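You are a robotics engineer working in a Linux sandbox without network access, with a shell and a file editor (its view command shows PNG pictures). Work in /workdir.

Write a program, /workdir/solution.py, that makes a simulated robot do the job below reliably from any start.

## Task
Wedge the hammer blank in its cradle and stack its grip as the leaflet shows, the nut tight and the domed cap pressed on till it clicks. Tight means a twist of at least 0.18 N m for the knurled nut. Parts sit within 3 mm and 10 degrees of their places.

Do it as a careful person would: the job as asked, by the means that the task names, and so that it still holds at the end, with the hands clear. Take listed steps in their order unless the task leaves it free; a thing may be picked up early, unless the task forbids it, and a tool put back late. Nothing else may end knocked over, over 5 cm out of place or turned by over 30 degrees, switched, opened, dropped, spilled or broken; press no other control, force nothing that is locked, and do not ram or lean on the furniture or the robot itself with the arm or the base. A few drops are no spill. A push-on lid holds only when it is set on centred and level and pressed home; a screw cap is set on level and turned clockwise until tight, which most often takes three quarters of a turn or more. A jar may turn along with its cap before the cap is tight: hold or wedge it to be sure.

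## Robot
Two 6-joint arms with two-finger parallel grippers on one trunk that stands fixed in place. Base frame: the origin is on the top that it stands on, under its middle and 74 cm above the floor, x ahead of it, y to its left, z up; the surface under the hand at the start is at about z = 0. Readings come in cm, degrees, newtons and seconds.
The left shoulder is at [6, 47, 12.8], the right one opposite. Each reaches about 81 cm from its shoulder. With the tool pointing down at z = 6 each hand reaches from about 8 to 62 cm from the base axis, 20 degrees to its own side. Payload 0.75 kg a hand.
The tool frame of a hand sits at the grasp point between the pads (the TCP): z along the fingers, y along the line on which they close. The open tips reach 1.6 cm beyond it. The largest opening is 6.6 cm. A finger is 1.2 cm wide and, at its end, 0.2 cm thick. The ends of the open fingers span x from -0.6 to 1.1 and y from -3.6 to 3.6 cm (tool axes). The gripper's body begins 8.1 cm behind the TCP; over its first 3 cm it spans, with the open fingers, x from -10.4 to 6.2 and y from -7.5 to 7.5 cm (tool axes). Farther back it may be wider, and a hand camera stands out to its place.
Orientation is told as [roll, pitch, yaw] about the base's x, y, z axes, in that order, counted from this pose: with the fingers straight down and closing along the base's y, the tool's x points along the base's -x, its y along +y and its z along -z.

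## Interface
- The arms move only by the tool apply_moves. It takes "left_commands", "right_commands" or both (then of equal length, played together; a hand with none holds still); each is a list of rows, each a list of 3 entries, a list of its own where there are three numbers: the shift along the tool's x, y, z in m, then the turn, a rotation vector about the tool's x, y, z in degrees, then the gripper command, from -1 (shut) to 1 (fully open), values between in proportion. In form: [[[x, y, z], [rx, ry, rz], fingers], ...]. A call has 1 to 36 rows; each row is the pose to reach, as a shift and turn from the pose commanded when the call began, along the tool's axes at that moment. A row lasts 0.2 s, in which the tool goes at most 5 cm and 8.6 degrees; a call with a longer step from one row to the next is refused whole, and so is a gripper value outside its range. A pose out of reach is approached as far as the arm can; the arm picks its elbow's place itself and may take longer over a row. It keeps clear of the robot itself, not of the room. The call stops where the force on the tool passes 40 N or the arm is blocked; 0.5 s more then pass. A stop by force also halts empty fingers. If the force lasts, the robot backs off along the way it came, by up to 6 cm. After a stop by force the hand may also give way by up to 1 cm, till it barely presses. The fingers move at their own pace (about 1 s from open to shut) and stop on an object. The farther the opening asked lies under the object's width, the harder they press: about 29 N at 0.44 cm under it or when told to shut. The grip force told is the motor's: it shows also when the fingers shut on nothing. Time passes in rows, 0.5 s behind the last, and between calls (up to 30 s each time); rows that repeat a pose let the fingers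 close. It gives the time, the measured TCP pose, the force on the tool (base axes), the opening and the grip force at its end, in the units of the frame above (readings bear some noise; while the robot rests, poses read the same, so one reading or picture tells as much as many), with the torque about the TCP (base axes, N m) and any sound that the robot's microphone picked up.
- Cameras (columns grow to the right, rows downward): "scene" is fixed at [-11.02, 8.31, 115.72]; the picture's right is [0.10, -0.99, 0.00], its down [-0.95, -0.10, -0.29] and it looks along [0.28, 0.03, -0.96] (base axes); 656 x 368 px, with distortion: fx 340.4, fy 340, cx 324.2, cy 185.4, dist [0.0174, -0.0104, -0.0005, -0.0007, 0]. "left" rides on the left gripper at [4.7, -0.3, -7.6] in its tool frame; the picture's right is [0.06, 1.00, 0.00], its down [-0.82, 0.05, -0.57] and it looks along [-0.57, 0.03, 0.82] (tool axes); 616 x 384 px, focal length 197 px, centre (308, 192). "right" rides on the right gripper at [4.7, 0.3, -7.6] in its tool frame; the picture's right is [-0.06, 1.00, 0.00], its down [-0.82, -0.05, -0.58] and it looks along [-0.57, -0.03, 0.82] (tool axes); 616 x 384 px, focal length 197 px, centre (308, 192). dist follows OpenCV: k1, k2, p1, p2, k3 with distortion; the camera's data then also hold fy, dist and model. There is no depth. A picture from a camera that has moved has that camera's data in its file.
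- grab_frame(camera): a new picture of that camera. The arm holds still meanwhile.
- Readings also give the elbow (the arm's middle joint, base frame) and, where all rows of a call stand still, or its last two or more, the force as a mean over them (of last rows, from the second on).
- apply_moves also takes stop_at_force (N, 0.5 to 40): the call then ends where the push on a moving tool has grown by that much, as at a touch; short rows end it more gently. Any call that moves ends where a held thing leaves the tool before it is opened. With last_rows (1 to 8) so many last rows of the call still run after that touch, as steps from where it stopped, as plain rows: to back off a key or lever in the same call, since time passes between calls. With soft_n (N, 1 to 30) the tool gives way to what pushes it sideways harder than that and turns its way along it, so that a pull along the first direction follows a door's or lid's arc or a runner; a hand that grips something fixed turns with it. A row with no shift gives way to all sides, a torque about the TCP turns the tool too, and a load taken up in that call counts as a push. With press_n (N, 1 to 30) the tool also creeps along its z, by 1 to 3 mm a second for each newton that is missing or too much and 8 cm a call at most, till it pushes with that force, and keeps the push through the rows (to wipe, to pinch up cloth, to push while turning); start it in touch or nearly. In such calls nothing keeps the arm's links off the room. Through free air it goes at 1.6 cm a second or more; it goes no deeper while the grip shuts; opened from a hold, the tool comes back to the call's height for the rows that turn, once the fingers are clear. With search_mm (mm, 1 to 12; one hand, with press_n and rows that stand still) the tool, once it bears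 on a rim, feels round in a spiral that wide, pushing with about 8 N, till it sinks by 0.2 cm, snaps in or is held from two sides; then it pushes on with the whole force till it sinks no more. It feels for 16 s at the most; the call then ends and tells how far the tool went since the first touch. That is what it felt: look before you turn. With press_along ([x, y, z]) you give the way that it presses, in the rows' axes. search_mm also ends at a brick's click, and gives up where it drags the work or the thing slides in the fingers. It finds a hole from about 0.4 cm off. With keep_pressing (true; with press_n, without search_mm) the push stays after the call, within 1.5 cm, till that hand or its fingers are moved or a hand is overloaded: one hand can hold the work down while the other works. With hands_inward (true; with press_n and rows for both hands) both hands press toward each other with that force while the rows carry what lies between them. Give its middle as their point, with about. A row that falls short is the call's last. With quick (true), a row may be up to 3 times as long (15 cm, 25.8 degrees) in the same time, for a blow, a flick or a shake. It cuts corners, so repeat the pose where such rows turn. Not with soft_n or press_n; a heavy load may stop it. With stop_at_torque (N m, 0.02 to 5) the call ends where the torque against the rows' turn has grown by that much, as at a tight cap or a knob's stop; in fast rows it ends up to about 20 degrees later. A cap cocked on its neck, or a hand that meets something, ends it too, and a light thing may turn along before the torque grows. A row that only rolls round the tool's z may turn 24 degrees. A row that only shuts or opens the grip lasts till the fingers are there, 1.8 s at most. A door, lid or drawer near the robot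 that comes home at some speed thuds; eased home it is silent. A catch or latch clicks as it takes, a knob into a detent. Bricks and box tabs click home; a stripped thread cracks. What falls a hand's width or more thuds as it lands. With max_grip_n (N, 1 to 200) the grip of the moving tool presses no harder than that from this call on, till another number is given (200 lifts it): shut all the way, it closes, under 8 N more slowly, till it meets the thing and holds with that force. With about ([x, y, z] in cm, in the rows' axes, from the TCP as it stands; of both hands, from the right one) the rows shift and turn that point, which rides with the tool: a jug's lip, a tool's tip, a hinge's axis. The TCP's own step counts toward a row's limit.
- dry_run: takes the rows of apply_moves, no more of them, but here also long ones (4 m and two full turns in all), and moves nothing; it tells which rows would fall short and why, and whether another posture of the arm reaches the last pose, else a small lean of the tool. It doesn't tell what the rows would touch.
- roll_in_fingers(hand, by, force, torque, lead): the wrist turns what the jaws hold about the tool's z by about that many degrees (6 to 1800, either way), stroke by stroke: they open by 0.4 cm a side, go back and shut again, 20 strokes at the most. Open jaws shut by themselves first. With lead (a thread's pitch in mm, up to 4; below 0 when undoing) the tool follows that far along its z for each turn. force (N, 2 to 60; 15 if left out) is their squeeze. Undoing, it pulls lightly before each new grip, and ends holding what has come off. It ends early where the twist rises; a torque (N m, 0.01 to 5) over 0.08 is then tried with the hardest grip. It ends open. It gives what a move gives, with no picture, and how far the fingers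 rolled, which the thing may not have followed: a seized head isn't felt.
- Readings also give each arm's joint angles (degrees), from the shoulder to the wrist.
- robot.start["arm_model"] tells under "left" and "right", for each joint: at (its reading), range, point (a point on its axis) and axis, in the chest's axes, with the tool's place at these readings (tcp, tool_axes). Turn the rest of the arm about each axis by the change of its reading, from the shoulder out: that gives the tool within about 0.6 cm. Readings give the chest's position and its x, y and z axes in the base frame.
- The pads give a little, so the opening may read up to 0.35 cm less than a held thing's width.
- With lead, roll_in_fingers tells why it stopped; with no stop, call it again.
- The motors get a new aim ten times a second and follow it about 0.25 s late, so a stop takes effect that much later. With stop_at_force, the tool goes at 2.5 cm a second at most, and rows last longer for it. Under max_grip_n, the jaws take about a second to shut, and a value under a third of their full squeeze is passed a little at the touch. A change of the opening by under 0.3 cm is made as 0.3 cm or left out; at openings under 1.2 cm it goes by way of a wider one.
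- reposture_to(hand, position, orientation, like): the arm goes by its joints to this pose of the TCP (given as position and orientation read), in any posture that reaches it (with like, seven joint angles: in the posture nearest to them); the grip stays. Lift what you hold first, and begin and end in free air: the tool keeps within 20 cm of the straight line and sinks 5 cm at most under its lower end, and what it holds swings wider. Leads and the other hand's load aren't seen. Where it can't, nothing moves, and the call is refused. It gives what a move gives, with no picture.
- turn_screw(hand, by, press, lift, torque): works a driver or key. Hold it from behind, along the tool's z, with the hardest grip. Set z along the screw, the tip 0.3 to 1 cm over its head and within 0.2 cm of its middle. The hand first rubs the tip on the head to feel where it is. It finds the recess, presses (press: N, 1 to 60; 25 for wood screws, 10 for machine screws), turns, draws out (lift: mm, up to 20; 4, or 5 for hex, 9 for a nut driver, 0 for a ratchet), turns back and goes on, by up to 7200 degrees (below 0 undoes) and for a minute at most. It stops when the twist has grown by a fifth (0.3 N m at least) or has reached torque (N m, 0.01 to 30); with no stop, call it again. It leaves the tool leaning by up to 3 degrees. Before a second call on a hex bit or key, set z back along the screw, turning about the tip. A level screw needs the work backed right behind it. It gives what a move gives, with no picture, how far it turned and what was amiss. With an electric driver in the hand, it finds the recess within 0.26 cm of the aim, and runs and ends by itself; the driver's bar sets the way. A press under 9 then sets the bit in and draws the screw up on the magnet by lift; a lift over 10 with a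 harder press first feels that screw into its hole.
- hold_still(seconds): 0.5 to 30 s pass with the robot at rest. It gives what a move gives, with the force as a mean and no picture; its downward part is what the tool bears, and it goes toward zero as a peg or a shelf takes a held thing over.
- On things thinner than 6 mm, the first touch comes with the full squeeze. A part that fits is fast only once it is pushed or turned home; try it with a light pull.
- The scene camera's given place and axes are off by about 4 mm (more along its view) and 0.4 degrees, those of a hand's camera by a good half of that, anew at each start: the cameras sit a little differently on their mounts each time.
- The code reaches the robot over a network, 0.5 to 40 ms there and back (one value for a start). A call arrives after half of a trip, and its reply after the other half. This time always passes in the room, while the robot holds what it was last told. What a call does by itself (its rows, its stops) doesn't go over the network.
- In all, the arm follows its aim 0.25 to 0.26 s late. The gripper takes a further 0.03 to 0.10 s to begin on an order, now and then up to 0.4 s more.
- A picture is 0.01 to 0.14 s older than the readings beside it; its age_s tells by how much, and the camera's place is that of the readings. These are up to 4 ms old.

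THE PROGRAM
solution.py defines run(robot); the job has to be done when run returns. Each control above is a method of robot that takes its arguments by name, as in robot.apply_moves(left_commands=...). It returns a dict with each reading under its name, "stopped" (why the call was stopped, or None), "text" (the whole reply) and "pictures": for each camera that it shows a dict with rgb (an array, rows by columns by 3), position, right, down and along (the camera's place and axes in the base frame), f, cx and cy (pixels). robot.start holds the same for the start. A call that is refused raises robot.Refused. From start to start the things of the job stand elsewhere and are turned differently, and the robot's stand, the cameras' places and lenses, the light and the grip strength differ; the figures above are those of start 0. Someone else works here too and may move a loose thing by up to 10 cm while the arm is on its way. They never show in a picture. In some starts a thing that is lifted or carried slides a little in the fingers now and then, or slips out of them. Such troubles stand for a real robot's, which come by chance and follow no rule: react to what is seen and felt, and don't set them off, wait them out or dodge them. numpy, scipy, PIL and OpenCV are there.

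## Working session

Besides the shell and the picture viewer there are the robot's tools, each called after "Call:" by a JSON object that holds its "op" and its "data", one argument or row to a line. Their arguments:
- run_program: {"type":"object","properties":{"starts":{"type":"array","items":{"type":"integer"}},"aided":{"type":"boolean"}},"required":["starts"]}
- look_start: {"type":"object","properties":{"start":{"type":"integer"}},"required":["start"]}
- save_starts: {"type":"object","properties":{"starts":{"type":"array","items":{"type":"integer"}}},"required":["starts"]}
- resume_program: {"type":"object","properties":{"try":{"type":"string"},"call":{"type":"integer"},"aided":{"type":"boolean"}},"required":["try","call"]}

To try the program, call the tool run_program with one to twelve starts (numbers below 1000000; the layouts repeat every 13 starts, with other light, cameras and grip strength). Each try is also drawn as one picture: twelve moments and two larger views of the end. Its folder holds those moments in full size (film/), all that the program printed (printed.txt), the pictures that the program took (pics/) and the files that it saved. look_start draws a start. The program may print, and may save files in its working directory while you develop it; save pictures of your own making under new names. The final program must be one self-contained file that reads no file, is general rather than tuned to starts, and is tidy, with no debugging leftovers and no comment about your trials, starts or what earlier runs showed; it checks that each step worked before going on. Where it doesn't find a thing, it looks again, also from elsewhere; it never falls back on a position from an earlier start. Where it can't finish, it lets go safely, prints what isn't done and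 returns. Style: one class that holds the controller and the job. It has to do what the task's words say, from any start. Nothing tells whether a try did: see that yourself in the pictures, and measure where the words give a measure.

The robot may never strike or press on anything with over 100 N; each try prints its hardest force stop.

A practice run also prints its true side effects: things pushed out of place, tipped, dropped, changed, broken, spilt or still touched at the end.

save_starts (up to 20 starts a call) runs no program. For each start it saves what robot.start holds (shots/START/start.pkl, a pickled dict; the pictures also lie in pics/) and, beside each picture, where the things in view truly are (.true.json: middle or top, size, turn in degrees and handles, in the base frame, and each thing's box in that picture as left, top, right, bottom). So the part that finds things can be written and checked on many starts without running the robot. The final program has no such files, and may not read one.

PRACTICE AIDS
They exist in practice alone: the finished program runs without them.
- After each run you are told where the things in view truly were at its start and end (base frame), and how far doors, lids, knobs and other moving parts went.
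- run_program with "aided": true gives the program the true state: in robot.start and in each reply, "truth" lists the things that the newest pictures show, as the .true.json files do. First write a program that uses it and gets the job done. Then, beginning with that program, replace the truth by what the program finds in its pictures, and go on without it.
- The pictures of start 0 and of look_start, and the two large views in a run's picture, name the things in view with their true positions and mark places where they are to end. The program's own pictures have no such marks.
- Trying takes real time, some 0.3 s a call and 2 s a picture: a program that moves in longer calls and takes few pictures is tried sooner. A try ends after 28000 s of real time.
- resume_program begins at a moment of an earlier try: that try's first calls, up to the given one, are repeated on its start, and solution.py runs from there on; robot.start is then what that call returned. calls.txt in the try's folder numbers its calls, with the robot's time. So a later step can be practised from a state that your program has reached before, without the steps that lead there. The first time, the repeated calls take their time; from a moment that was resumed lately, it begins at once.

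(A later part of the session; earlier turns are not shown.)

```bash
cd /workdir && cat dev/src/d_finding.py
```

```text
    # ------------------------------------------------------------ finding things

    def bench_map(self, view):
        """The view laid out on the bench: where it is tinted, darkened, lit or wood-red against the bare bench near by."""
        camera = self.camera(view)
        inside = apply(inverse(camera).astype(np.float32), np.dstack([MAP_X, MAP_Y, np.full_like(MAP_X, 0.5)]))
        where, reach = project(view.lens.astype(np.float32), inside), np.linalg.norm(inside, axis=2)
        sight = ((inside[..., 2] > 2) & (reach < 2.2 * camera[2, 3]) & ON_BENCH) * (30 / reach) ** 2
        bench = SimpleNamespace(view=view, where=np.clip(where, -1, 2000).round().astype(np.int16), sight=sight.astype(np.float16))
        tone = tones(view, where)
        shown = self.map_weight(bench) > 0
        usual = np.percentile(tone[shown & (MAP_X < 32)][:, 0], 35)
        bare = (shown & (abs(tone[..., 0] - usual) < 0.12)).astype(np.float32)
        small = cv2.resize(np.dstack([tone * bare[..., None], bare]), None, fx=0.25, fy=0.25, interpolation=cv2.INTER_AREA)
        small = cv2.GaussianBlur(small, (0, 0), 3.5) + 1e-3 * small.mean((0, 1)) / small[..., 3].mean()
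        tint, _, light = np.moveaxis(tone - cv2.resize(small[..., :3] / small[..., 3:], MAP_SHAPE[::-1]), 2, 0)
        marks = [(tint - 0.08) / 0.12, (-light - 0.1) / 0.3, (light - 0.1) / 0.2, (tint - 0.15) / 0.15]
        bench.marks = (255 * np.clip(marks, 0, 1)).astype(np.uint8)
        return bench

    def map_weight(self, bench):
        """How well a view shows each cell of the bench: not at all where the robot or a known thing is in the way."""
        view = bench.view
        to_camera = inverse(self.camera(view))
        bodies = [(inverse(self.camera_on_tool(view.hand)), view.fingers), (to_camera, STAND)]
        bodies += [(to_camera @ self.where(thing), thing.model.solids) for thing in self.things]
        clear = np.zeros(view.image.shape[:2], np.uint8)
        clear[2:-2, 2:-2] = 1
        for seen, parts in bodies:
            for part in parts:
                points = apply(seen, np.r_[part.corners, along_edges(part.frame, np.full(len(part.frame), 6))[0]])
                if (points[:, 2] > 1).any():
                    cv2.fillConvexPoly(clear, cv2.convexHull(project(view.lens, points[points[:, 2] > 1]).astype(np.int32)), 0)
        return (pixels(cv2.erode(clear, np.ones((7, 7))), bench.where) > 0) * bench.sight.astype(np.float32)

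    def merged(self, maps):
        """How surely each cell of the bench is tinted, darkened or lit by something not known yet, and each map's weight."""
        weights = np.array([self.map_weight(bench) for bench in maps])
        marks = sum(bench.marks[:3] * weight for bench, weight in zip(maps, weights)) / 255
        return *marks / (weights.sum(0) + 0.02), weights

    def guess(self, view, kind, T, spread):
        """How well a kind of thing fits the picture near a pose, and the pose at which it does; the filter stays as it is."""
        camera = self.camera(view)
        found = self.fit(view, Thing(kind, T), inverse(camera) @ T, np.diag(spread ** 2))
        return (0, T) if found is None else (found.match, camera @ found.seen)

    def find_fingers(self, views):
        """Find how a camera sits on its hand by the open fingers, which alone stay sharp in the mean of its views."""
        view = SimpleNamespace(**dict(vars(views[0]), image=np.mean([view.image for view in views], axis=0), fingers=[]))
        jaws = self.add_thing("jaws", np.eye(4), np.zeros(6))
        jaws.holder = view.hand
        any(self.observe(view, jaws, least) for least in (0.85, 0.85, 0.8, 0.75, 0.7, 0.65, 0.6))
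        self.forget(jaws)

    def find_cradle(self, view):
        """Find the cradle in a view of an arm that is not calibrated yet."""
        cradle, known, self.things = self.the("cradle"), self.things, []
        bench, camera = self.bench_map(view), self.camera(view)
        shown = self.map_weight(bench) > 0
        wood, bare = bench.marks[3] / 255 * shown, (bench.marks[0] < 85) * shown
        merit, T = best_rectangle(wood, bare, 13.5, 8.2, (MAP_X < 32) & (abs(MAP_Y) < 25), np.arange(0, 180, 6) * DEG)
        T[:2, 3] += (camera[:2, 3] - T[:2, 3]) * 0.9 / camera[2, 3]
        spread = np.diag(doubt(0.5, 0.5, 0.8, 3, 3, 3) ** 2)
        fits = [self.fit(view, Thing("cradle", T), inverse(camera) @ T @ pose(yaw=yaw) @ pose((0, -0.8, 0)), spread)
                for yaw in (0, np.pi) * 4]
        self.things = known
        found = max((fit for fit in fits if fit), key=lambda fit: fit.match, default=None)
        if merit < 0.6 or found is None or found.match < 0.5:
            return False
        cradle = cradle or self.add_thing("cradle", level(camera @ found.seen), lying(4, 8))
        for _ in range(3):
            expected, slope, spread = self.expectation(view, cradle)
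            self.correct(self.covariance @ slope.T @ np.linalg.solve(spread + found.spread, offset(expected, found.seen)))
        self.covariance -= self.covariance @ slope.T @ np.linalg.solve(spread + 4 * found.spread, slope @ self.covariance)
        return True

    def find_card(self, kind, maps):
        """Find a card by its front foot."""
        tinted, _, _, weights = self.merged(maps)
        merit, T = best_rectangle(tinted, (1 - tinted) * (weights.sum(0) > 0), 6, SHAPES[kind].size[1], MAP_X > 20,
                                  np.arange(-45, 46, 1.5) * DEG, back=0)
        self.note("large", kind, merit, [])
        if merit > 0.6:
            self.add_thing(kind, T @ pose((-3, 0, 0)), lying(0.5, 2))

    def find_blank(self, maps):
        """Find the blank: in the cradle, or by its head on the bench, where after a setback it may lie on its side."""
        def fitted(view, T, wide):
            flat = doubt(wide, wide, 0.2, 0.6, 0.6, 2 + 2.5 * wide) if T[2, 2] > 0.9 else doubt(wide, 0.2, wide, 1.5, 2 + 2.5 * wide, 0.6)
            return self.guess(view, "blank", T, flat)

        def merit(T, views):
            return np.median([fitted(view, T, 0.4)[0] for view in views])

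        views, seat = [bench.view for bench in maps], self.seat("blank")
        found = [(merit(seat, views), seat, views)]
        rests = [np.eye(4)] + [pose(yaw=yaw) @ fall for yaw in (0, np.pi) for fall in falls("blank") if self.setbacks]
        tinted, dark, _, weights = self.merged(maps)
        covered, allowed = tinted * (0.5 + 0.5 * dark), ON_BENCH
        while len(found) < 5 and found[-1][0] < 0.6:
            _, start = best_rectangle(covered, (1 - covered) * (weights.sum(0) > 0), 8.5, 2.8, allowed, np.arange(0, 180, 5) * DEG)
            around = np.hypot(MAP_X - start[0, 3], MAP_Y - start[1, 3]) < 4
            views, allowed = self.best_views(maps, weights, around, 5), allowed & ~around
            poses = [level(fitted(view, start @ pose(yaw=yaw * DEG) @ rest, 0.8)[1] @ inverse(rest)) @ rest
                     for rest, yaw, view in product(rests, (0, -8, 8), views[:3])]
            found.append(best_of((merit(T, views), T, views) for T in poses))
        match, T, views = best_of(found)
        self.note("large", "blank", match, [f[0] for f in found])
        if match > 0.5:
            self.take_on("blank", T, views, T is seat)

    def take_on(self, kind, T, views, placed):
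        """Add a thing that was found in some views."""
        spread = lying(0.3, 2 if kind == "blank" else 10) if upright(T) else askew(0.2, 4)
        thing = self.add_thing(kind, T, doubt(0.07, 0.07, 0.2, 0.5, 0.5, 2) if placed else spread)
        thing.placed = placed
        for view in views:
            self.observe(view, thing, 0.55)

    @staticmethod
    def best_views(maps, weights, cells, count):
        sight = np.percentile(weights[:, cells], 25, axis=1) + 0.3 * weights[:, cells].mean(1)
        return [maps[k].view for k in np.argsort(-sight)[:count] if sight[k] >= 0.25 * sight.max()]

    def appraise(self, view, kind, T, spread):
        """How well the edges and tones of a kind of small part suit the picture near a pose, and the pose at which they do."""
        match, T = self.guess(view, kind, T, spread)
        length, width, height = SHAPES[kind].size
        to_camera = inverse(self.camera(view))
        seen, foot = to_camera @ T, apply(T, SHAPES[kind].middle) * (1, 1, 0)
        outline = project(view.lens, apply(seen, SHAPES[kind].corners))
        outline = outline[cv2.convexHull(outline.astype(np.float32), returnPoints=False)[:, 0]]
        face, rim, around = (tones(view, where[None])[0] for where in (
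            project(view.lens, apply(seen, oval(0.65 * length, 0.65 * width, (0.5 + 0.4 * T[2, 2]) * height, 16))),
            1.35 * outline - 0.35 * outline.mean(0), project(view.lens, apply(to_camera, foot + oval(length + 3, length + 3, 0, 24)))))
        face, around = np.median(face, 0), np.median(around, 0)
        spill = np.clip((rim[:, 0] - around[0] - 0.08) / 0.12, 0, 1).mean()
        ends = ends_agreement(view, seen) - ends_agreement(view, flipped(kind, seen)) if kind == "wedge" and T[2, 2] < 0.5 else 0
        return 10 * match + 3 * ends + tone_merit(kind, face - around) - 3 * spill, T

    def rate_upright(self, views, place, kind):
        """How well a kind of small part that stands upright suits what the views show at a place, and its pose there."""
        turns = np.arange(0, 180, 30) * DEG
        if kind in ROUND:
            starts, spread = [pose(place + about_z(2 * turn) @ (0.5, 0, 0)) for turn in turns], 0.2
        else:
            starts, spread = [pose(place, yaw=turn) for turn in turns], 0.35
        T = level(best_of(self.appraise(views[0], kind, T, doubt(spread, spread, 0.08, 0.5, 0.5, 10)) for T in starts)[1])
        return np.mean([best_of(self.appraise(view, kind, T, doubt(wide, wide, 0.08, 0.5, 0.5, 6))
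                                for wide in (0.07, 0.2))[0] for view in views]), T

    def rate_fallen(self, views, place, kind, fall):
        """The same for a part that has fallen; the views in turn refine the best poses that the first one gives."""
        def refined(T):
            for view in [*views[1:], views[0]]:
                T = best_of(self.appraise(view, kind, T, askew(wide, 20 * wide)) for wide in (0.1, 0.25))[1]
            sunk = max(-0.1 - apply(T, SHAPES[kind].corners)[:, 2].min(), 0)
            return np.mean([self.appraise(view, kind, T, askew(0.1, 1.5))[0] for view in views]) - 0.7 - 5 * sunk, T

        spread = askew(0.35, 12 if fall[2, 2] > 0.9 else 6)
        guesses = [self.appraise(views[0], kind, pose(place, yaw=yaw * DEG) @ fall, spread) for yaw in range(0, 360, 15)]
        return best_of(refined(T) for _, T in sorted(guesses, key=lambda guess: -guess[0])[:4])

    def rate(self, views, place):
        """For each kind of small part, its merit and its pose at a place on the bench. The one in hand may have fallen."""
        rated = [self.rate_upright(views, place, kind) for kind in KINDS]
        if self.todo[0] in KINDS and self.setbacks:
            kind, k = self.todo[0], KINDS.index(self.todo[0])
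            rated[k] = best_of([rated[k], *(self.rate_fallen(views, place, kind, fall) for fall in falls(kind))])
        return np.array([merit for merit, _ in rated]), [T for _, T in rated]

    def rate_seat(self, kind, maps):
        """How well the next part suits what the views show where it belongs, as when it slipped from the fingers there."""
        seat, merits = raised(self.seat(kind), THREAD / 2 * (kind == "nut")), []
        for bench in maps:
            if apply(inverse(self.camera(bench.view)), seat[:3, 3])[2] > 8:
                merits.append((self.appraise(bench.view, kind, seat, doubt(0.1, 0.1, 0.2, 0.5, 0.5, 4))[0], bench.view))
        best = sorted(merits, key=lambda pair: -pair[0])[:4]
        self.note("seat", kind, np.array([merit for merit, _ in merits]))
        return np.where(np.array(KINDS) == kind, np.mean([merit for merit, _ in best]), 0), [seat] * len(KINDS), [view for _, view in best]

    def find_small(self, maps):
        """Find small parts: round spots that stand out from the bench are shared out among the missing kinds."""
        wanted = [kind for kind in self.missing() if kind != "blank"]
        if not wanted:
            return
        tinted, dark, lit, weights = self.merged(maps)
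        covers = (tinted, np.maximum(tinted, dark), np.maximum(tinted, lit))
        spots = np.max([spottiness(cover, size) for cover in covers for size in (0.8, 1.4)], axis=0) * (MAP_X < 42)
        seated = wanted[0] == self.todo[0]
        ratings = [self.rate_seat(wanted[0], maps)] if seated else []
        while spots.max() > 0.06 and len(ratings) < len(wanted) + 8:
            cell = np.unravel_index(spots.argmax(), MAP_SHAPE)
            place = np.array([MAP_X[cell], MAP_Y[cell], 0])
            around = np.hypot(MAP_X - place[0], MAP_Y - place[1]) < 2.9
            views = self.best_views(maps, weights, around, 3)
            ratings.append((*self.rate(views, place), views))
            self.note("spot", place, spots[cell], len(views), ratings[-1][0])
            spots[around] = 0
        least = LEAST_MERIT - 0.5 * np.clip(self.setbacks - 1, 0, 3) * (np.array(wanted) == self.todo[0])
        table = [[merits[KINDS.index(kind)] for merits, _, _ in ratings] + [bar] * len(wanted) for kind, bar in zip(wanted, least)]
        for row, column in zip(*linear_sum_assignment(table, maximize=True)):
            if column < len(ratings):
                _, poses, views = ratings[column]
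                self.take_on(wanted[row], poses[KINDS.index(wanted[row])], views, seated and column == 0)

    def survey(self):
        """Look the bench over and find the parts that are still to be fitted; look from elsewhere too if one is missing."""
        views = list(self.close_views)
        for hand in sorted(HANDS, key=lambda hand: SIDE[hand] * self.tool(hand)[1, 3]):
            self.withdraw(hand)
            self.travel(hand, HOME[hand])
            self.set_jaws(hand, OPEN)
            views.append(self.look(hand))
        for viewpoints in ROUNDS:
            for hand in HANDS[::-1]:
                for x, y, z, yaw, tilt in viewpoints:
                    self.travel(hand, aim((x, y * SIDE[hand], z), yaw * SIDE[hand], tilt))
                    views.append(self.look(hand))
                    if hand in self.calibrated:
                        self.observe(views[-1], self.the("cradle"), 0.4)
                    elif self.find_cradle(views[-1]):
                        self.calibrated.add(hand)
                self.find_fingers(views[-len(viewpoints):])
                self.travel(hand, HOME[hand])
            if len(self.calibrated) == 2 and self.find_parts([self.bench_map(view) for view in views]):
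                return
        if len(self.calibrated) < 2:
            raise Setback("the cradle was not found")

    def find_parts(self, maps):
        """Start afresh with all the parts that are not fitted yet; True if each was found."""
        for thing in [thing for thing in self.things if thing.kind in self.todo]:
            self.forget(thing)
        for kind in CARDS:
            if self.the(kind) is None:
                self.find_card(kind, maps)
        if "blank" in self.todo:
            self.find_blank(maps)
        for _ in range(2):
            self.find_small(maps)
        self.note_found()
        return not self.missing()

    def missing(self):
        """The parts that are still to be fitted and have not been found."""
        return list((Counter(self.todo) - Counter(thing.kind for thing in self.things)).elements())
```

```bash
cd /workdir && cat dev/src/e_motion.py
```

```text
    # ------------------------------------------------------------ clearance

    def arm_balls(self, hand, postures):
        """The tool poses, and balls that cover the arm's links."""
        T, (crank, elbow, wrist) = forward(hand, postures + self.errors[hand][:6])
        links = [a + (b - a) * share for a, b, shares in ((SHOULDER[hand], crank, (0.4, 0.6, 0.8, 1)),
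                                                          (elbow, wrist, np.linspace(0, 1, 7))) for share in shares]
        return self.base_error(hand, self.errors[hand]) @ T, np.stack(links, 1)

    def room(self, hand, postures, opening, load=None, ignore=None, alone=False):
        """The spare clearance of arm, hand and load at each posture, up to 3 cm; below zero where it must not go.

        Alone means that the other arm will have gone home by then.
        """
        postures = np.atleast_2d(postures)
        T, balls = self.arm_balls(hand, postures)
        finger = FINGER.cloud + [0, opening / 2, 0]
        gripper = np.r_[BODY.cloud, finger, finger * [1, -1, 1]]
        carried = np.zeros((0, 3)) if load is None else apply(load.pose, load.model.cloud)
        points = np.concatenate([balls, apply(T, np.r_[gripper, carried])], 1)
        pad = np.repeat([4.5, 0.5, 0, 0], [balls.shape[1], len(BODY.cloud), 2 * len(finger), len(carried)])

        x, y, z = np.moveaxis(points, 2, 0)
        foot = np.maximum(np.hypot(x - SHOULDER[hand][0], y - SHOULDER[hand][1]) - 10.5, z - 3)
        fixed = np.min([z + 0.1, foot, from_post(points), 59.5 - abs(y), np.maximum(43 - x, np.minimum(z - 11, 54 - x))], axis=0)
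        spare = np.minimum((fixed - pad).min(1), from_own_arm(hand, postures, gripper).min(1) - 0.6).clip(None, 3)

        other = HANDS[hand == "left"]
        U, others = self.arm_balls(other, (backward(other, HOME[other]) if alone else self.joints(other))[None])
        others = np.r_[others[0], apply(U[0], [(0, 0, -2), (0, 0, -14), (-6, 0, -10), (0, 4, -8), (0, -4, -8)])]
        spare = np.minimum(spare, (np.linalg.norm(points[:, ::3, None] - others, axis=3).min(2) - pad[::3]).min(1) - 8)

        for thing in self.things:
            if thing.holder is not None or thing is ignore:
                continue
            model, to_thing = thing.model, inverse(thing.pose)
            margin = 0.6 if thing.kind in CARDS else 0.05 if thing.placed else 0.2
            inside = apply(to_thing, points)
            near = (abs(inside - model.middle) - model.size / 2).max(2) - pad < 3 + margin
            if near.any():
                gap = np.full(near.shape, 9.0)
                gap[near] = depth_in(model.solids, inside[near])
                spare = np.minimum(spare, (gap - pad).min(1) - margin)
                if thing.kind == "blank":
                    tang = (apply(thing.pose, model.cloud) - T[:, None, :3, 3]) @ T[:, :3, :3]
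                    spare = np.minimum(spare, depth_in(BODY.solids, tang).min(1) - 0.5)
                    tang[..., 1] = abs(tang[..., 1]) - opening / 2
                    spare = np.minimum(spare, depth_in(FINGER.solids, tang).min(1) - margin)
        return spare

    def held(self, hand):
        return next((thing for thing in self.things if thing.holder == hand), None)

    def stages(self, hand, start, end, stride):
        """Postures from one to another, so close that no part of the hand goes farther than the stride between two."""
        T = forward(hand, np.linspace(start, end, 9))[0]
        way = np.linalg.norm(np.diff(apply(T, [(0, 0, 5), (-8, 0, -9), (0, 7, -9), (0, -7, -9)]), axis=0), axis=2).max() * 8
        return np.linspace(start, end, int(way / stride) + 2)

    def route(self, hand, goal):
        """Postures to pass on a clear way to the goal, or None. Only near its ends may the way be tight, if that can be helped."""
        start, load = self.joints(hand), self.held(hand)
        opening = max(self.opening(hand), self.jaws[hand])
        tight = np.clip(self.room(hand, np.array([start, goal]), opening, load), [-2.5, -0.6], 0.6)
        if joint_slack(goal).min() < -5 * DEG:
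            return None

        def roomy(postures, spare):
            return list(postures[(self.room(hand, postures, opening, load) > spare) & (joint_slack(postures).min(1) > 0)])

        @cache
        def leeway(a, b):
            way = self.stages(hand, nodes[a], nodes[b], 1.5)
            places = forward(hand, np.r_[[start, goal], way])[0][:, :3, 3]
            enough = np.min([tight[k] - 0.15 + 0.2 * np.linalg.norm(places[2:] - places[k], axis=1) for k in (0, 1)], axis=0)
            spare = self.room(hand, way, opening, load)
            return spare[spare < enough].min(initial=3)

        def ways_off(posture):
            T = self.tool(hand, posture)
            home = (SHOULDER[hand] - T[:3, 3]) * [1, 1, 0]
            home /= np.linalg.norm(home)
            shifts = [np.array([0, 0, up]) + back for back in (0, -6 * T[:3, 2], 7 * home, 14 * home) for up in (0, 4, 9, 15, 21)]
            return roomy(np.array([self.posture(hand, shifted(T, shift)) for shift in shifts[1:]]), 0.6)

        nodes = [start, goal]
        if leeway(0, 1) >= 1.5:
            return [goal]
        nodes += ways_off(start) + ways_off(goal) + [self.posture(hand, HOME[hand])]
        aloft = [np.r_[waist, nodes[-1][1:3], posture[3:]] for waist in (nodes[-1][0], start[0], goal[0]) for posture in (start, goal)]
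        nodes += roomy(np.array(aloft), 1.5)
        for wanted in (1.5, 1.5, 1.5, 1.1, 0.8, 0.8, 0.5):
            way = shortest_way(np.array(nodes) * [50, 45, 35, 15, 20, 8], leeway, wanted)
            if way:
                return [nodes[k] for k in way[1:]]
            extra = np.array(nodes)[self.random.integers(len(nodes), size=60)] + self.random.normal(0, 12 * DEG, (60, 6))
            nodes += roomy(extra, 1.5)[:12]
        return None

    # ------------------------------------------------------------ moving

    def guess_command(self, hand):
        """Work out the pose that the arm aims at from where it rests, when that is not known from its rows."""
        self.command[hand] = forward(hand, self.joints(hand) + SAG)[0]
        self.lead[hand] = np.array([SAG - PLAY, SAG + PLAY])

    def rows(self, hand, aims):
        steps = [offset(self.command[hand], T) for T in aims]
        return {hand + "_commands": [[(step[:3] / 100).tolist(), (step[3:] / DEG).tolist(), 2 * self.jaws[hand] / OPEN - 1] for step in steps]}

    def send(self, hand, aims, **options):
        """Play commanded poses as rows; False where a stop that was asked for ended them."""
        shortfalls = 0
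        while aims:
            batch, aims = aims[:36], aims[36:]
            try:
                self.reply = self.robot.apply_moves(**self.rows(hand, batch), **options)
            except self.robot.Refused as refusal:
                self.guess_command(hand)
                raise Setback(f"a move of the {hand} arm was refused ({refusal})") from refusal
            self.command[hand], stop = batch[-1], self.reply["stopped"]
            if self.reply.get("heard"):
                self.note("HEARD", self.reply["heard"])
            self.clicked |= self.todo == ["cap"] and any(sound in str(self.reply.get("heard")) for sound in ("snap", "click"))
            if stop:
                self.note("STOP", stop)
                self.command[hand], self.lead[hand] = self.read_pose(hand), np.array([SAG - PLAY, SAG + PLAY])
                if "left the tool" in stop and self.held(hand) is None:
                    gaps = [np.linalg.norm(offset(self.command[hand], T) * (1, 1, 1, 20, 20, 20)) for T in batch]
                    aims = batch[np.argmin(gaps) + 1:] + aims
                elif "by the amount asked" in stop:
                    return False
                else:
                    raise Setback(f"the {hand} arm was {stop}")
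            elif short := re.search(r"out of reach.*?row (\d+)", self.reply["text"]):
                self.note("SHORT", short[1], len(batch))
                self.guess_command(hand)
                aims, shortfalls = batch[int(short[1]):] + aims, shortfalls + 1
                if not aims or shortfalls > 3:
                    raise Setback(f"the {hand} arm does not reach its aim")
        return True

    def drive(self, hand, postures, free=True):
        """Lead the arm through postures, aiming ahead of each joint by as much as friction holds it back.

        In free air, what a joint misses at the end teaches how far to aim ahead next time.
        """
        start, lead = self.joints(hand), self.lead[hand]
        centre, half = lead.mean(0), (lead[1] - lead[0]) / 2
        direction, mark, aims = np.zeros(6), start, []
        for posture in postures:
            moves = abs(posture - mark) > 0.012 * DEG
            direction, mark = np.where(moves, np.sign(posture - mark), direction), np.where(moves, posture, mark)
            aims.append(posture + centre + direction * half)
        aims += [aims[-1], postures[-1] + centre]
        self.send(hand, list(forward(hand, np.array(aims))[0]))
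        if free:
            missed = (postures[-1] - self.joints(hand)) * abs(direction)
            if abs(postures[-1] - start).max() > 3 * DEG:
                lead += missed
            else:
                stuck = abs(self.joints(hand) - start) < 0.3 * abs(postures[-1] - start)
                lead += (np.array([[-1], [1]]) == direction) * (missed + stuck * direction * 0.15 * PLAY)
            half = np.clip((lead[1] - lead[0]) / 2, 0.4 * PLAY, 2 * PLAY)
            self.lead[hand] = lead.mean(0) + np.array([-half, half])

    def pass_through(self, hand, way):
        """Go from posture to posture, more slowly with the heavy blank."""
        load, postures = self.held(hand), []
        pace = 0.6 if load is not None and load.kind == "blank" else 1
        self.came[hand] = [self.joints(hand), *way]
        for start, end in zip(self.came[hand], way):
            fine = forward(hand, np.linspace(start, end, 9))[0]
            steps = np.array([offset(A, B) for A, B in zip(fine, fine[1:])])
            rows = 8 / pace * max(np.linalg.norm(steps[:, :3], axis=1).max() / 3.3, np.linalg.norm(steps[:, 3:], axis=1).max() / (6 * DEG))
            postures += list(start + np.outer(eased(rows), end - start))
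        self.drive(hand, postures)
        if np.linalg.norm(self.tool(hand)[:3, 3] - self.tool(hand, way[-1])[:3, 3]) > 2.5:
            self.guess_command(hand)
            raise Setback(f"the {hand} arm fell short of its aim")

    def retrace(self, hand):
        """Go back the way the hand came, till there is room around it."""
        way = [self.joints(hand), *self.came[hand][::-1]]
        for leg in range(1, len(way)):
            stages = self.stages(hand, way[leg - 1], way[leg], 1.5)
            roomy = self.room(hand, stages, self.opening(hand), self.held(hand)) > 1.5
            if roomy.any():
                return self.pass_through(hand, [*way[1:leg], stages[roomy.argmax()]])

    def travel(self, hand, T):
        """Bring the tool to a pose by a clear way."""
        way = self.route(hand, self.posture(hand, T))
        if way is None:
            self.retrace(hand)
            way = self.route(hand, self.posture(hand, T))
        if way is None:
            raise Setback(f"the {hand} arm has no clear way")
        self.pass_through(hand, way)

    def way_in(self, hand, T, distance):
        """A way to so far behind a tool pose that the robot itself finds clear up to that pose, or None."""
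        way = self.route(hand, self.posture(hand, backed(T, distance)))
        if way is None:
            return None
        marks = [self.joints(hand), *way, self.posture(hand, raised(T, -0.2))]
        postures = np.concatenate([np.linspace(a, b, 36 // len(marks) + 1)[1:] for a, b in zip(marks, marks[1:])])
        try:
            return None if "short" in self.robot.dry_run(**self.rows(hand, forward(hand, postures)[0]))["text"] else way
        except self.robot.Refused:
            return way

    def slide(self, hand, *poses, stride=1.0, free=True):
        """Bring the tool through poses along straight lines, by at most the stride in a row."""
        postures = []
        for start, end in zip((self.tool(hand),) + poses, poses):
            step = offset(start, end)
            rows = max(np.linalg.norm(step[:3]) / stride, np.linalg.norm(step[3:]) / (4 * DEG))
            postures += [self.posture(hand, between(start, end, share)) for share in eased(rows)]
        self.drive(hand, postures, free)

    def withdraw(self, hand):
        """Lift the hand straight up, as far as it can go toward the height at which it passes over everything."""
        T, load = self.tool(hand), self.held(hand)
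        heights = np.arange(0, max(HOME[hand][2, 3] - 2 - T[2, 3], 0) + 0.5)
        postures = np.array([self.posture(hand, raised(T, height)) for height in heights])
        spare, slack = self.room(hand, postures, self.opening(hand), load), joint_slack(postures).min(1)
        height = np.argmin([*((spare > min(spare[0], 0) - 0.5) & (slack > min(slack[0], 0) - 2 * DEG)), False]) - 1
        if height > 0:
            self.slide(hand, raised(T, height), stride=2)

    def settle(self, hand, T, tolerance, point=(0, 0, 1), tries=8):
        """Correct the tool's pose in free air till a point that rides with it is within a tolerance ahead, sideways and up."""
        along = about_z(heading(T))
        for attempt in range(tries + 1):
            now = self.tool(hand)
            miss = (apply(T, point) - apply(now, point)) @ along
            self.note("settle", miss, np.linalg.norm(offset(now, T)[3:]) / DEG, (self.posture(hand, T) - self.joints(hand)) / DEG)
            if (abs(miss) < tolerance).all() and np.linalg.norm(offset(now, T)[3:]) < 0.8 * DEG:
                return True
            if attempt < tries:
                self.slide(hand, T)
        return False

    def roll(self, hand, angle, stride=22, **options):
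        """Turn the wrist's last joint to an angle, by at most the stride in a row (degrees)."""
        turn = angle - self.joints(hand)[5] / DEG
        shares = [*eased(abs(turn) / stride), 1, 1]
        return self.send(hand, [self.command[hand] @ pose(yaw=turn * DEG * share) for share in shares], **options)

    def set_jaws(self, hand, opening):
        self.jaws[hand] = min(opening, OPEN)
        self.send(hand, [self.command[hand]] * 2)
```

```bash
cd /workdir && cat dev/src/f_plan.py dev/src/g_handle.py
```

```text
    # ------------------------------------------------------------ choosing hand and grasp

    def seat(self, kind):
        """Where the next part belongs."""
        if kind in ("blank", "wedge"):
            return self.the("cradle").pose @ pose((0, NOTCH_Y * (kind == "wedge"), FLOOR_Z))
        return self.the("blank").pose @ pose((0, 0, stack_height(self.stack)))

    def berths(self, thing):
        """Poses in which the thing's trip may end, and how far above them it has to come down from."""
        if thing.kind in ("blank", "wedge"):
            return same_poses(thing.kind, self.seat(thing.kind)), 3.5
        height = max(stack_height(self.stack), DROP_Z)
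        return same_poses(thing.kind, self.the("blank").pose @ pose((0, 0, height))), STUD_Z + 1.5 - height

    def strain(self, hand, T, rise, opening, ignore=None, off=raised):
        """How awkward it is to come to a tool pose and go off again so far; infinite where it cannot be done."""
        postures = np.array([self.posture(hand, off(T, distance)) for distance in np.linspace(0, rise, 4)])
        slack = joint_slack(postures).min(0)
        if slack.min() < 0 or abs(np.diff(postures, axis=0)).max() > 30 * DEG:
            return np.inf
        spare = self.room(hand, postures, opening, ignore=ignore, alone=True)
        squeeze = max(-spare.min(), 0.4 - spare[-1], 0)
        if squeeze > 0.5:
            return np.inf
        failures = sum(hand == other and abs(posture - postures[0]).max() < 8 * DEG for other, posture in self.tried)
        return ((np.clip(1 - slack / (20 * DEG), 0, 1) ** 2).sum() + np.clip(1 - spare.min() / 0.3, 0, 1) * 0.3
                + (3 - spare[-1]) * 0.15 + 0.4 * failures + (squeeze > 0) + 8 * squeeze)

    def take_strain(self, hand, thing, T, grasp):
        tool = T @ grasp.pose
        if tool[2, 2] > -0.4:
            return np.inf
        return self.strain(hand, tool, grasp.rise, grasp.opening, thing, backed) + grasp.opening * abs(tool[2, 1])

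    def ways_to_take(self, thing, starts, choice):
        """Hands and grasps that can take the thing from where it lies, with their strain."""
        ways = []
        for hand, start, grasp in product(HANDS, starts, choice):
            strain = self.take_strain(hand, thing, start, grasp)
            if np.isfinite(strain):
                ways.append(SimpleNamespace(hand=hand, grasp=grasp, start=start, strain=strain + grasp.strain))
        return sorted(ways, key=lambda way: way.strain)

    def ways_to_fit(self, thing):
        """Hands and grasps that can bring the thing to its berth, with their strain."""
        ways, (berths, rise) = [], self.berths(thing)
        for hand, berth in product(HANDS, berths):
            for grasp in grasps(thing.kind):
                strain = self.strain(hand, berth @ grasp.pose, rise, grasp.release, thing)
                if thing.kind == "wedge":
                    strain += 2 * ((berth @ grasp.pose)[:3, 2] @ self.the("cradle").pose[:3, 1] > 0.4)    # the tang between the fingers
                elif thing.kind != "blank" and np.isfinite(strain):
                    strain += self.strain(hand, raised(berth @ pose(PEEK), rise) @ grasp.pose, 0, grasp.width, thing)
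                if np.isfinite(strain):
                    ways.append(SimpleNamespace(hand=hand, grasp=grasp, berth=berth, strain=strain + grasp.strain))
        return sorted(ways, key=lambda way: way.strain)

    def bench_room(self, thing, spots):
        """How far places on the bench are from its edges and from whatever else stands on it."""
        room = np.min([depth_in(STAND, spots), spots[:, 0] + 6, 55 - abs(spots[:, 1])], axis=0)
        for other in self.things:
            if other is not thing and other.holder is None:
                room = np.minimum(room, depth_in(other.model.solids, apply(inverse(other.pose), spots)))
        return room

    def free_spots(self, thing):
        """Places on the bench where the thing can be set down with room for the fingers, nearest the cradle first."""
        spots = np.array(list(product(np.arange(4, 29, 3.0), np.arange(-33, 34, 3.0), [0.5])))
        spots = spots[(self.bench_room(thing, spots) > thing.model.size[0] / 2 + 2.5) & (np.hypot(spots[:, 0], spots[:, 1]) > 12)]
        return spots[np.argsort(np.linalg.norm(spots - self.the("cradle").pose[:3, 3], axis=1))] * [1, 1, 0]

    def direct_trips(self, thing, fits):
        """Trips to the berth with one grasp that suits both ends, the easiest first."""
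        trips = []
        for way, start in product(fits[:60], same_poses(thing.kind, thing.pose)):
            strain = self.take_strain(way.hand, thing, start, way.grasp)
            turn = np.linalg.norm(np.subtract(*(self.posture(way.hand, T @ way.grasp.pose) for T in (start, way.berth))))
            trips.append(SimpleNamespace(hand=way.hand, grasp=way.grasp, start=start, end=way.berth, goal="berth",
                                         strain=way.strain + strain + 0.1 * turn))
        return sorted((trip for trip in trips if np.isfinite(trip.strain)), key=lambda trip: trip.strain)

    def rests(self, thing, fits):
        """Upright poses on the bench from which one grasp suits the rest of the way, each after its strain."""
        rests = []
        for way, spot, turn in product(fits[:4], self.free_spots(thing)[::2][:40], (0, -30, 30)):
            rest = pose(spot, yaw=heading(way.berth) + turn * DEG)
            strain = way.strain + self.take_strain(way.hand, thing, rest, way.grasp)
            rests += [(strain, end) for end in same_poses(thing.kind, rest)[::6 if thing.kind in ROUND else 1]]
        return sorted(rests, key=lambda rest: rest[0])[:160]

    def detours(self, thing, takes, rests):
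        """Trips to the best of some poses on the bench, the easiest to begin first."""
        for way in takes:
            strains = [strain + 0.3 * self.strain(way.hand, end @ way.grasp.pose, 4, way.grasp.release, thing) for strain, end in rests]
            if np.isfinite(min(strains, default=np.inf)):
                yield SimpleNamespace(**vars(way), end=rests[np.argmin(strains)][1], goal="bench")

    def shifts(self, thing, rests):
        """Trips that leave a fallen thing on its side, but at a spot where it can be stood up."""
        kind, moves = thing.kind, []
        takes = self.ways_to_take(thing, same_poses(kind, thing.pose), grasps(kind, "shift"))[:12]
        lifts = [(hand, grasp) for hand, grasp in product(HANDS if takes else [], grasps(kind, "stand"))
                 if any(np.isfinite(self.strain(hand, end @ grasp.pose, 4, grasp.release, thing)) for _, end in rests[:40])]
        for spot, yaw in product(self.free_spots(thing)[::3][:12], range(0, 360, 30)):
            move = pose(spot, yaw=yaw * DEG) @ to_origin(kind, thing.pose)
            if self.bench_room(thing, apply(move @ thing.pose, thing.model.cloud)).min() < 1:
                continue
            ends = [end for end in same_poses(kind, move @ thing.pose) if abs(end[2, :2]).min() < 0.13]
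            strains = [self.take_strain(hand, thing, end, grasp) for (hand, grasp), end in product(lifts, ends)]
            moves.append((min(strains, default=np.inf), move))
        moves = sorted(moves, key=lambda move: move[0])[:40]
        for way in takes:
            yield from self.detours(thing, [way], [(strain, move @ way.start) for strain, move in moves])

    def drags(self, thing):
        """Trips on which the shut fingertips draw a ring a few centimetres to where it has more room."""
        ways, trips = self.ways_to_take(thing, [thing.pose], hooks(thing))[:40], []
        for shift in about_z(np.arange(0, 360, 20) * DEG)[..., 0]:
            room = self.bench_room(thing, thing.pose[:3, 3] * (1, 1, 0) + (0, 0, 0.5) + np.outer(np.arange(DRAG + 1), shift))
            end = shifted(thing.pose, DRAG * shift)
            gain = 0.4 * min(room[-1], 6) + 3 * abs(shift @ thing.pose[:3, 2]) - 0.06 * np.hypot(end[0, 3] - 18, max(abs(end[1, 3]) - 20, 0))
            for way in ways if room.min() > min(room[0], 2) - 0.15 and room[-1] > 2 else []:
                strain = self.strain(way.hand, way.start @ way.grasp.pose, DRAG, 0, thing, lambda T, far: shifted(T, far * shift))
                trips.append(SimpleNamespace(hand=way.hand, grasp=way.grasp, start=way.start, end=end, goal="room",
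                                             strain=way.strain + strain - gain))
        return sorted((trip for trip in trips if np.isfinite(trip.strain)), key=lambda trip: trip.strain)

    def trips(self, thing):
        """The trips that bring a thing on: to its berth if that is easy, else by way of the bench, else out of a tight corner."""
        fits = self.ways_to_fit(thing)
        direct = self.direct_trips(thing, fits)
        easy = sum(trip.strain < (6 if thing.rested else 3) for trip in direct)
        yield from direct[:easy][:12]
        takes = self.ways_to_take(thing, same_poses(thing.kind, thing.pose), grasps(thing.kind, "stand"))[:40]
        roomy, rests = sum(way.strain < 3 for way in takes), self.rests(thing, fits)
        yield from self.detours(thing, takes[:roomy], rests)
        if thing.kind in RINGS:
            yield from self.drags(thing)[:12]
        elif not upright(thing.pose) and not thing.rested:
            yield from self.shifts(thing, rests)
        yield from self.detours(thing, takes[roomy:], rests)
        yield from direct[easy:][:12]

    def plan_trip(self, thing):
        """The first of a thing's trips to whose beginning the hand has a way."""
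        for trip in self.trips(thing):
            self.make_way(trip.hand)
            if self.jaws[trip.hand] != trip.grasp.opening:
                self.set_jaws(trip.hand, trip.grasp.opening)
            trip.way = self.way_in(trip.hand, trip.start @ trip.grasp.pose, trip.grasp.rise)
            if trip.way:
                return trip
        raise Setback(f"no grasp brings the {thing.kind} to its place")

    # ------------------------------------------------------------ taking and setting down

    def check(self, hand, *wanted):
        """Take a picture and correct the filter by what it shows near by; the view, if the wanted things are in it."""
        view = self.look(hand)
        found = all([self.follow(view, thing) for thing in wanted])
        eye = self.camera(view)[:3, 3]
        for thing in self.things:
            loose = thing.kind in self.todo and thing.holder is None and not thing.placed
            if thing not in wanted and (thing.kind == "cradle" or loose and np.linalg.norm(thing.pose[:3, 3] - eye) < 25):
                self.observe(view, thing, 0.6)
        return view, found

    def recognise(self, view, thing):
        """Whether a close view bears out what kind of small part a thing is, and which way up it lies."""
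        self.things.remove(thing)
        merits, _ = self.rate([view], apply(thing.pose, thing.model.middle) * (1, 1, 0))
        own = self.appraise(view, thing.kind, thing.pose, askew(0.07, 1))[0]
        self.things.append(thing)
        self.note("recognise", thing.kind, own, merits)
        return own > max(merits[KINDS.index(kind)] for kind in self.todo if kind != "blank") - 1.5

    def approach(self, thing, trip):
        """Bring the hand to its grasp, looking twice on the last stretch."""
        hand, grasp = trip.hand, trip.grasp
        self.put(thing, trip.start, lying(0.3, 5) if upright(trip.start) else askew(0.25, 4))
        self.pass_through(hand, trip.way)
        for left in (1.4, 0):
            view, found = self.check(hand, thing)
            if not found or left and thing.kind in KINDS and not self.recognise(view, thing):
                self.close_views.append(view)
                raise Setback(f"the {thing.kind} is not where it was")
            goal = backed(thing.pose @ grasp.pose, left)
            self.slide(hand, goal)
            if self.tool(hand)[2, 3] > goal[2, 3] + 0.5 and not left:
                self.slide(hand, backed(goal, 3))
                raise Setback(f"the fingers met something beside the {thing.kind}")
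            self.settle(hand, goal, (0.15, 0.15, 0.3 if left else 0.06), tries=2)
        self.close_views = []

    def drag(self, thing, trip):
        """Press the fingertips lightly into a ring's hole and draw it along."""
        pressed = raised(thing.pose @ trip.grasp.pose, -0.55)
        self.slide(trip.hand, pressed, shifted(pressed, trip.end[:3, 3] - trip.start[:3, 3]), stride=0.4, free=False)
        self.put(thing, trip.end, lying(1, 30))
        self.slide(trip.hand, backed(self.tool(trip.hand), 3))
        raise Setback(f"the {thing.kind} had to be drawn clear first")

    def take(self, thing, trip):
        """Close the fingers on a thing and lift it."""
        hand, grasp = trip.hand, trip.grasp
        self.set_jaws(hand, 0)
        self.note("width", thing.kind, self.opening(hand), grasp.width)
        if not (SHAPES[thing.kind].size[1] if thing.kind in GRIP else grasp.width) - 0.45 < self.opening(hand) < grasp.width + 0.25:
            self.set_jaws(hand, grasp.opening)
            raise Setback(f"the fingers did not close on the {thing.kind}")
        inside, thing.lay = inverse(self.tool(hand)) @ thing.pose, thing.pose
        pinched = apply(inside @ grasp.pose, PAD)
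        self.put(thing, shifted(inside, (0, -pinched[1], 0)), doubt(0.2, 0.1, 0.15, 2, 3, 3), hand)
        self.slide(hand, raised(backed(self.tool(hand), 3), 0.7))
        if not self.check(hand, thing)[1]:
            raise Setback(f"the {thing.kind} is not in the fingers")

    def make_way(self, hand):
        """Send the other arm home."""
        other = HANDS[hand == "left"]
        if np.linalg.norm(self.tool(other)[:3, 3] - HOME[other][:3, 3]) > 3:
            self.travel(other, HOME[other])

    def carrying(self, thing, T):
        """The tool pose that gives a held thing a pose."""
        return T @ inverse(thing.pose)

    def let_go(self, thing, T, spread, placed=True):
        hand, thing.placed = thing.holder, placed
        self.put(thing, T, spread)
        self.set_jaws(hand, self.opening(hand) + 0.15 + release(thing.kind))

    def set_down(self, thing, T):
        """Set a held thing on the bench."""
        hand = thing.holder
        self.travel(hand, self.carrying(thing, raised(T, 3)))
        self.check(hand, thing)
        self.slide(hand, self.carrying(thing, raised(T, 0.5)))
        self.slide(hand, self.carrying(thing, raised(T, -0.05)), stride=0.3, free=False)
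        now = self.where(thing)
        self.let_go(thing, *((level(now), lying(0.3, 4)) if upright(T) else (now, askew(0.3, 6))), placed=False)
        thing.rested = True
        self.slide(hand, raised(self.tool(hand), 6.5 if thing.kind == "blank" else 3.5))

    def place_aside(self, thing):
        """A pose in which a held thing can be set on the bench: upright, or else as it lay."""
        hand, spots = thing.holder, self.free_spots(thing)
        spots = spots[np.argsort(np.linalg.norm(spots - (20, 20 * SIDE[hand], 0), axis=1))][:20]
        for rest in (np.eye(4), to_origin(thing.kind, thing.lay) @ thing.lay):
            ends = [pose(spot, yaw=yaw * DEG) @ rest for spot, yaw in product(spots, range(0, 360, 30))]
            ends = [T for T in ends if self.bench_room(thing, apply(T, thing.model.cloud)).min() > 1]
            strains = [self.strain(hand, self.carrying(thing, raised(T, 0.2)), 3.5, self.opening(hand) + 0.7) for T in ends]
            if np.isfinite(min(strains, default=np.inf)):
                return ends[np.argmin(strains)]
        raise Setback(f"there is no place to set the {thing.kind} down")

    def empty_hand(self, hand):
        """Set aside what the hand still holds, and open it."""
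        thing = self.held(hand)
        if thing is not None:
            self.set_jaws(hand, 0)
        if thing is not None and self.opening(hand) < 0.3:
            self.forget(thing)
        elif thing is not None:
            self.withdraw(hand)
            self.check(hand, thing)
            self.set_down(thing, self.place_aside(thing))
        if self.jaws[hand] == 0 and self.opening(hand) > 0.3:
            self.set_jaws(hand, self.opening(hand) + 0.85)
```

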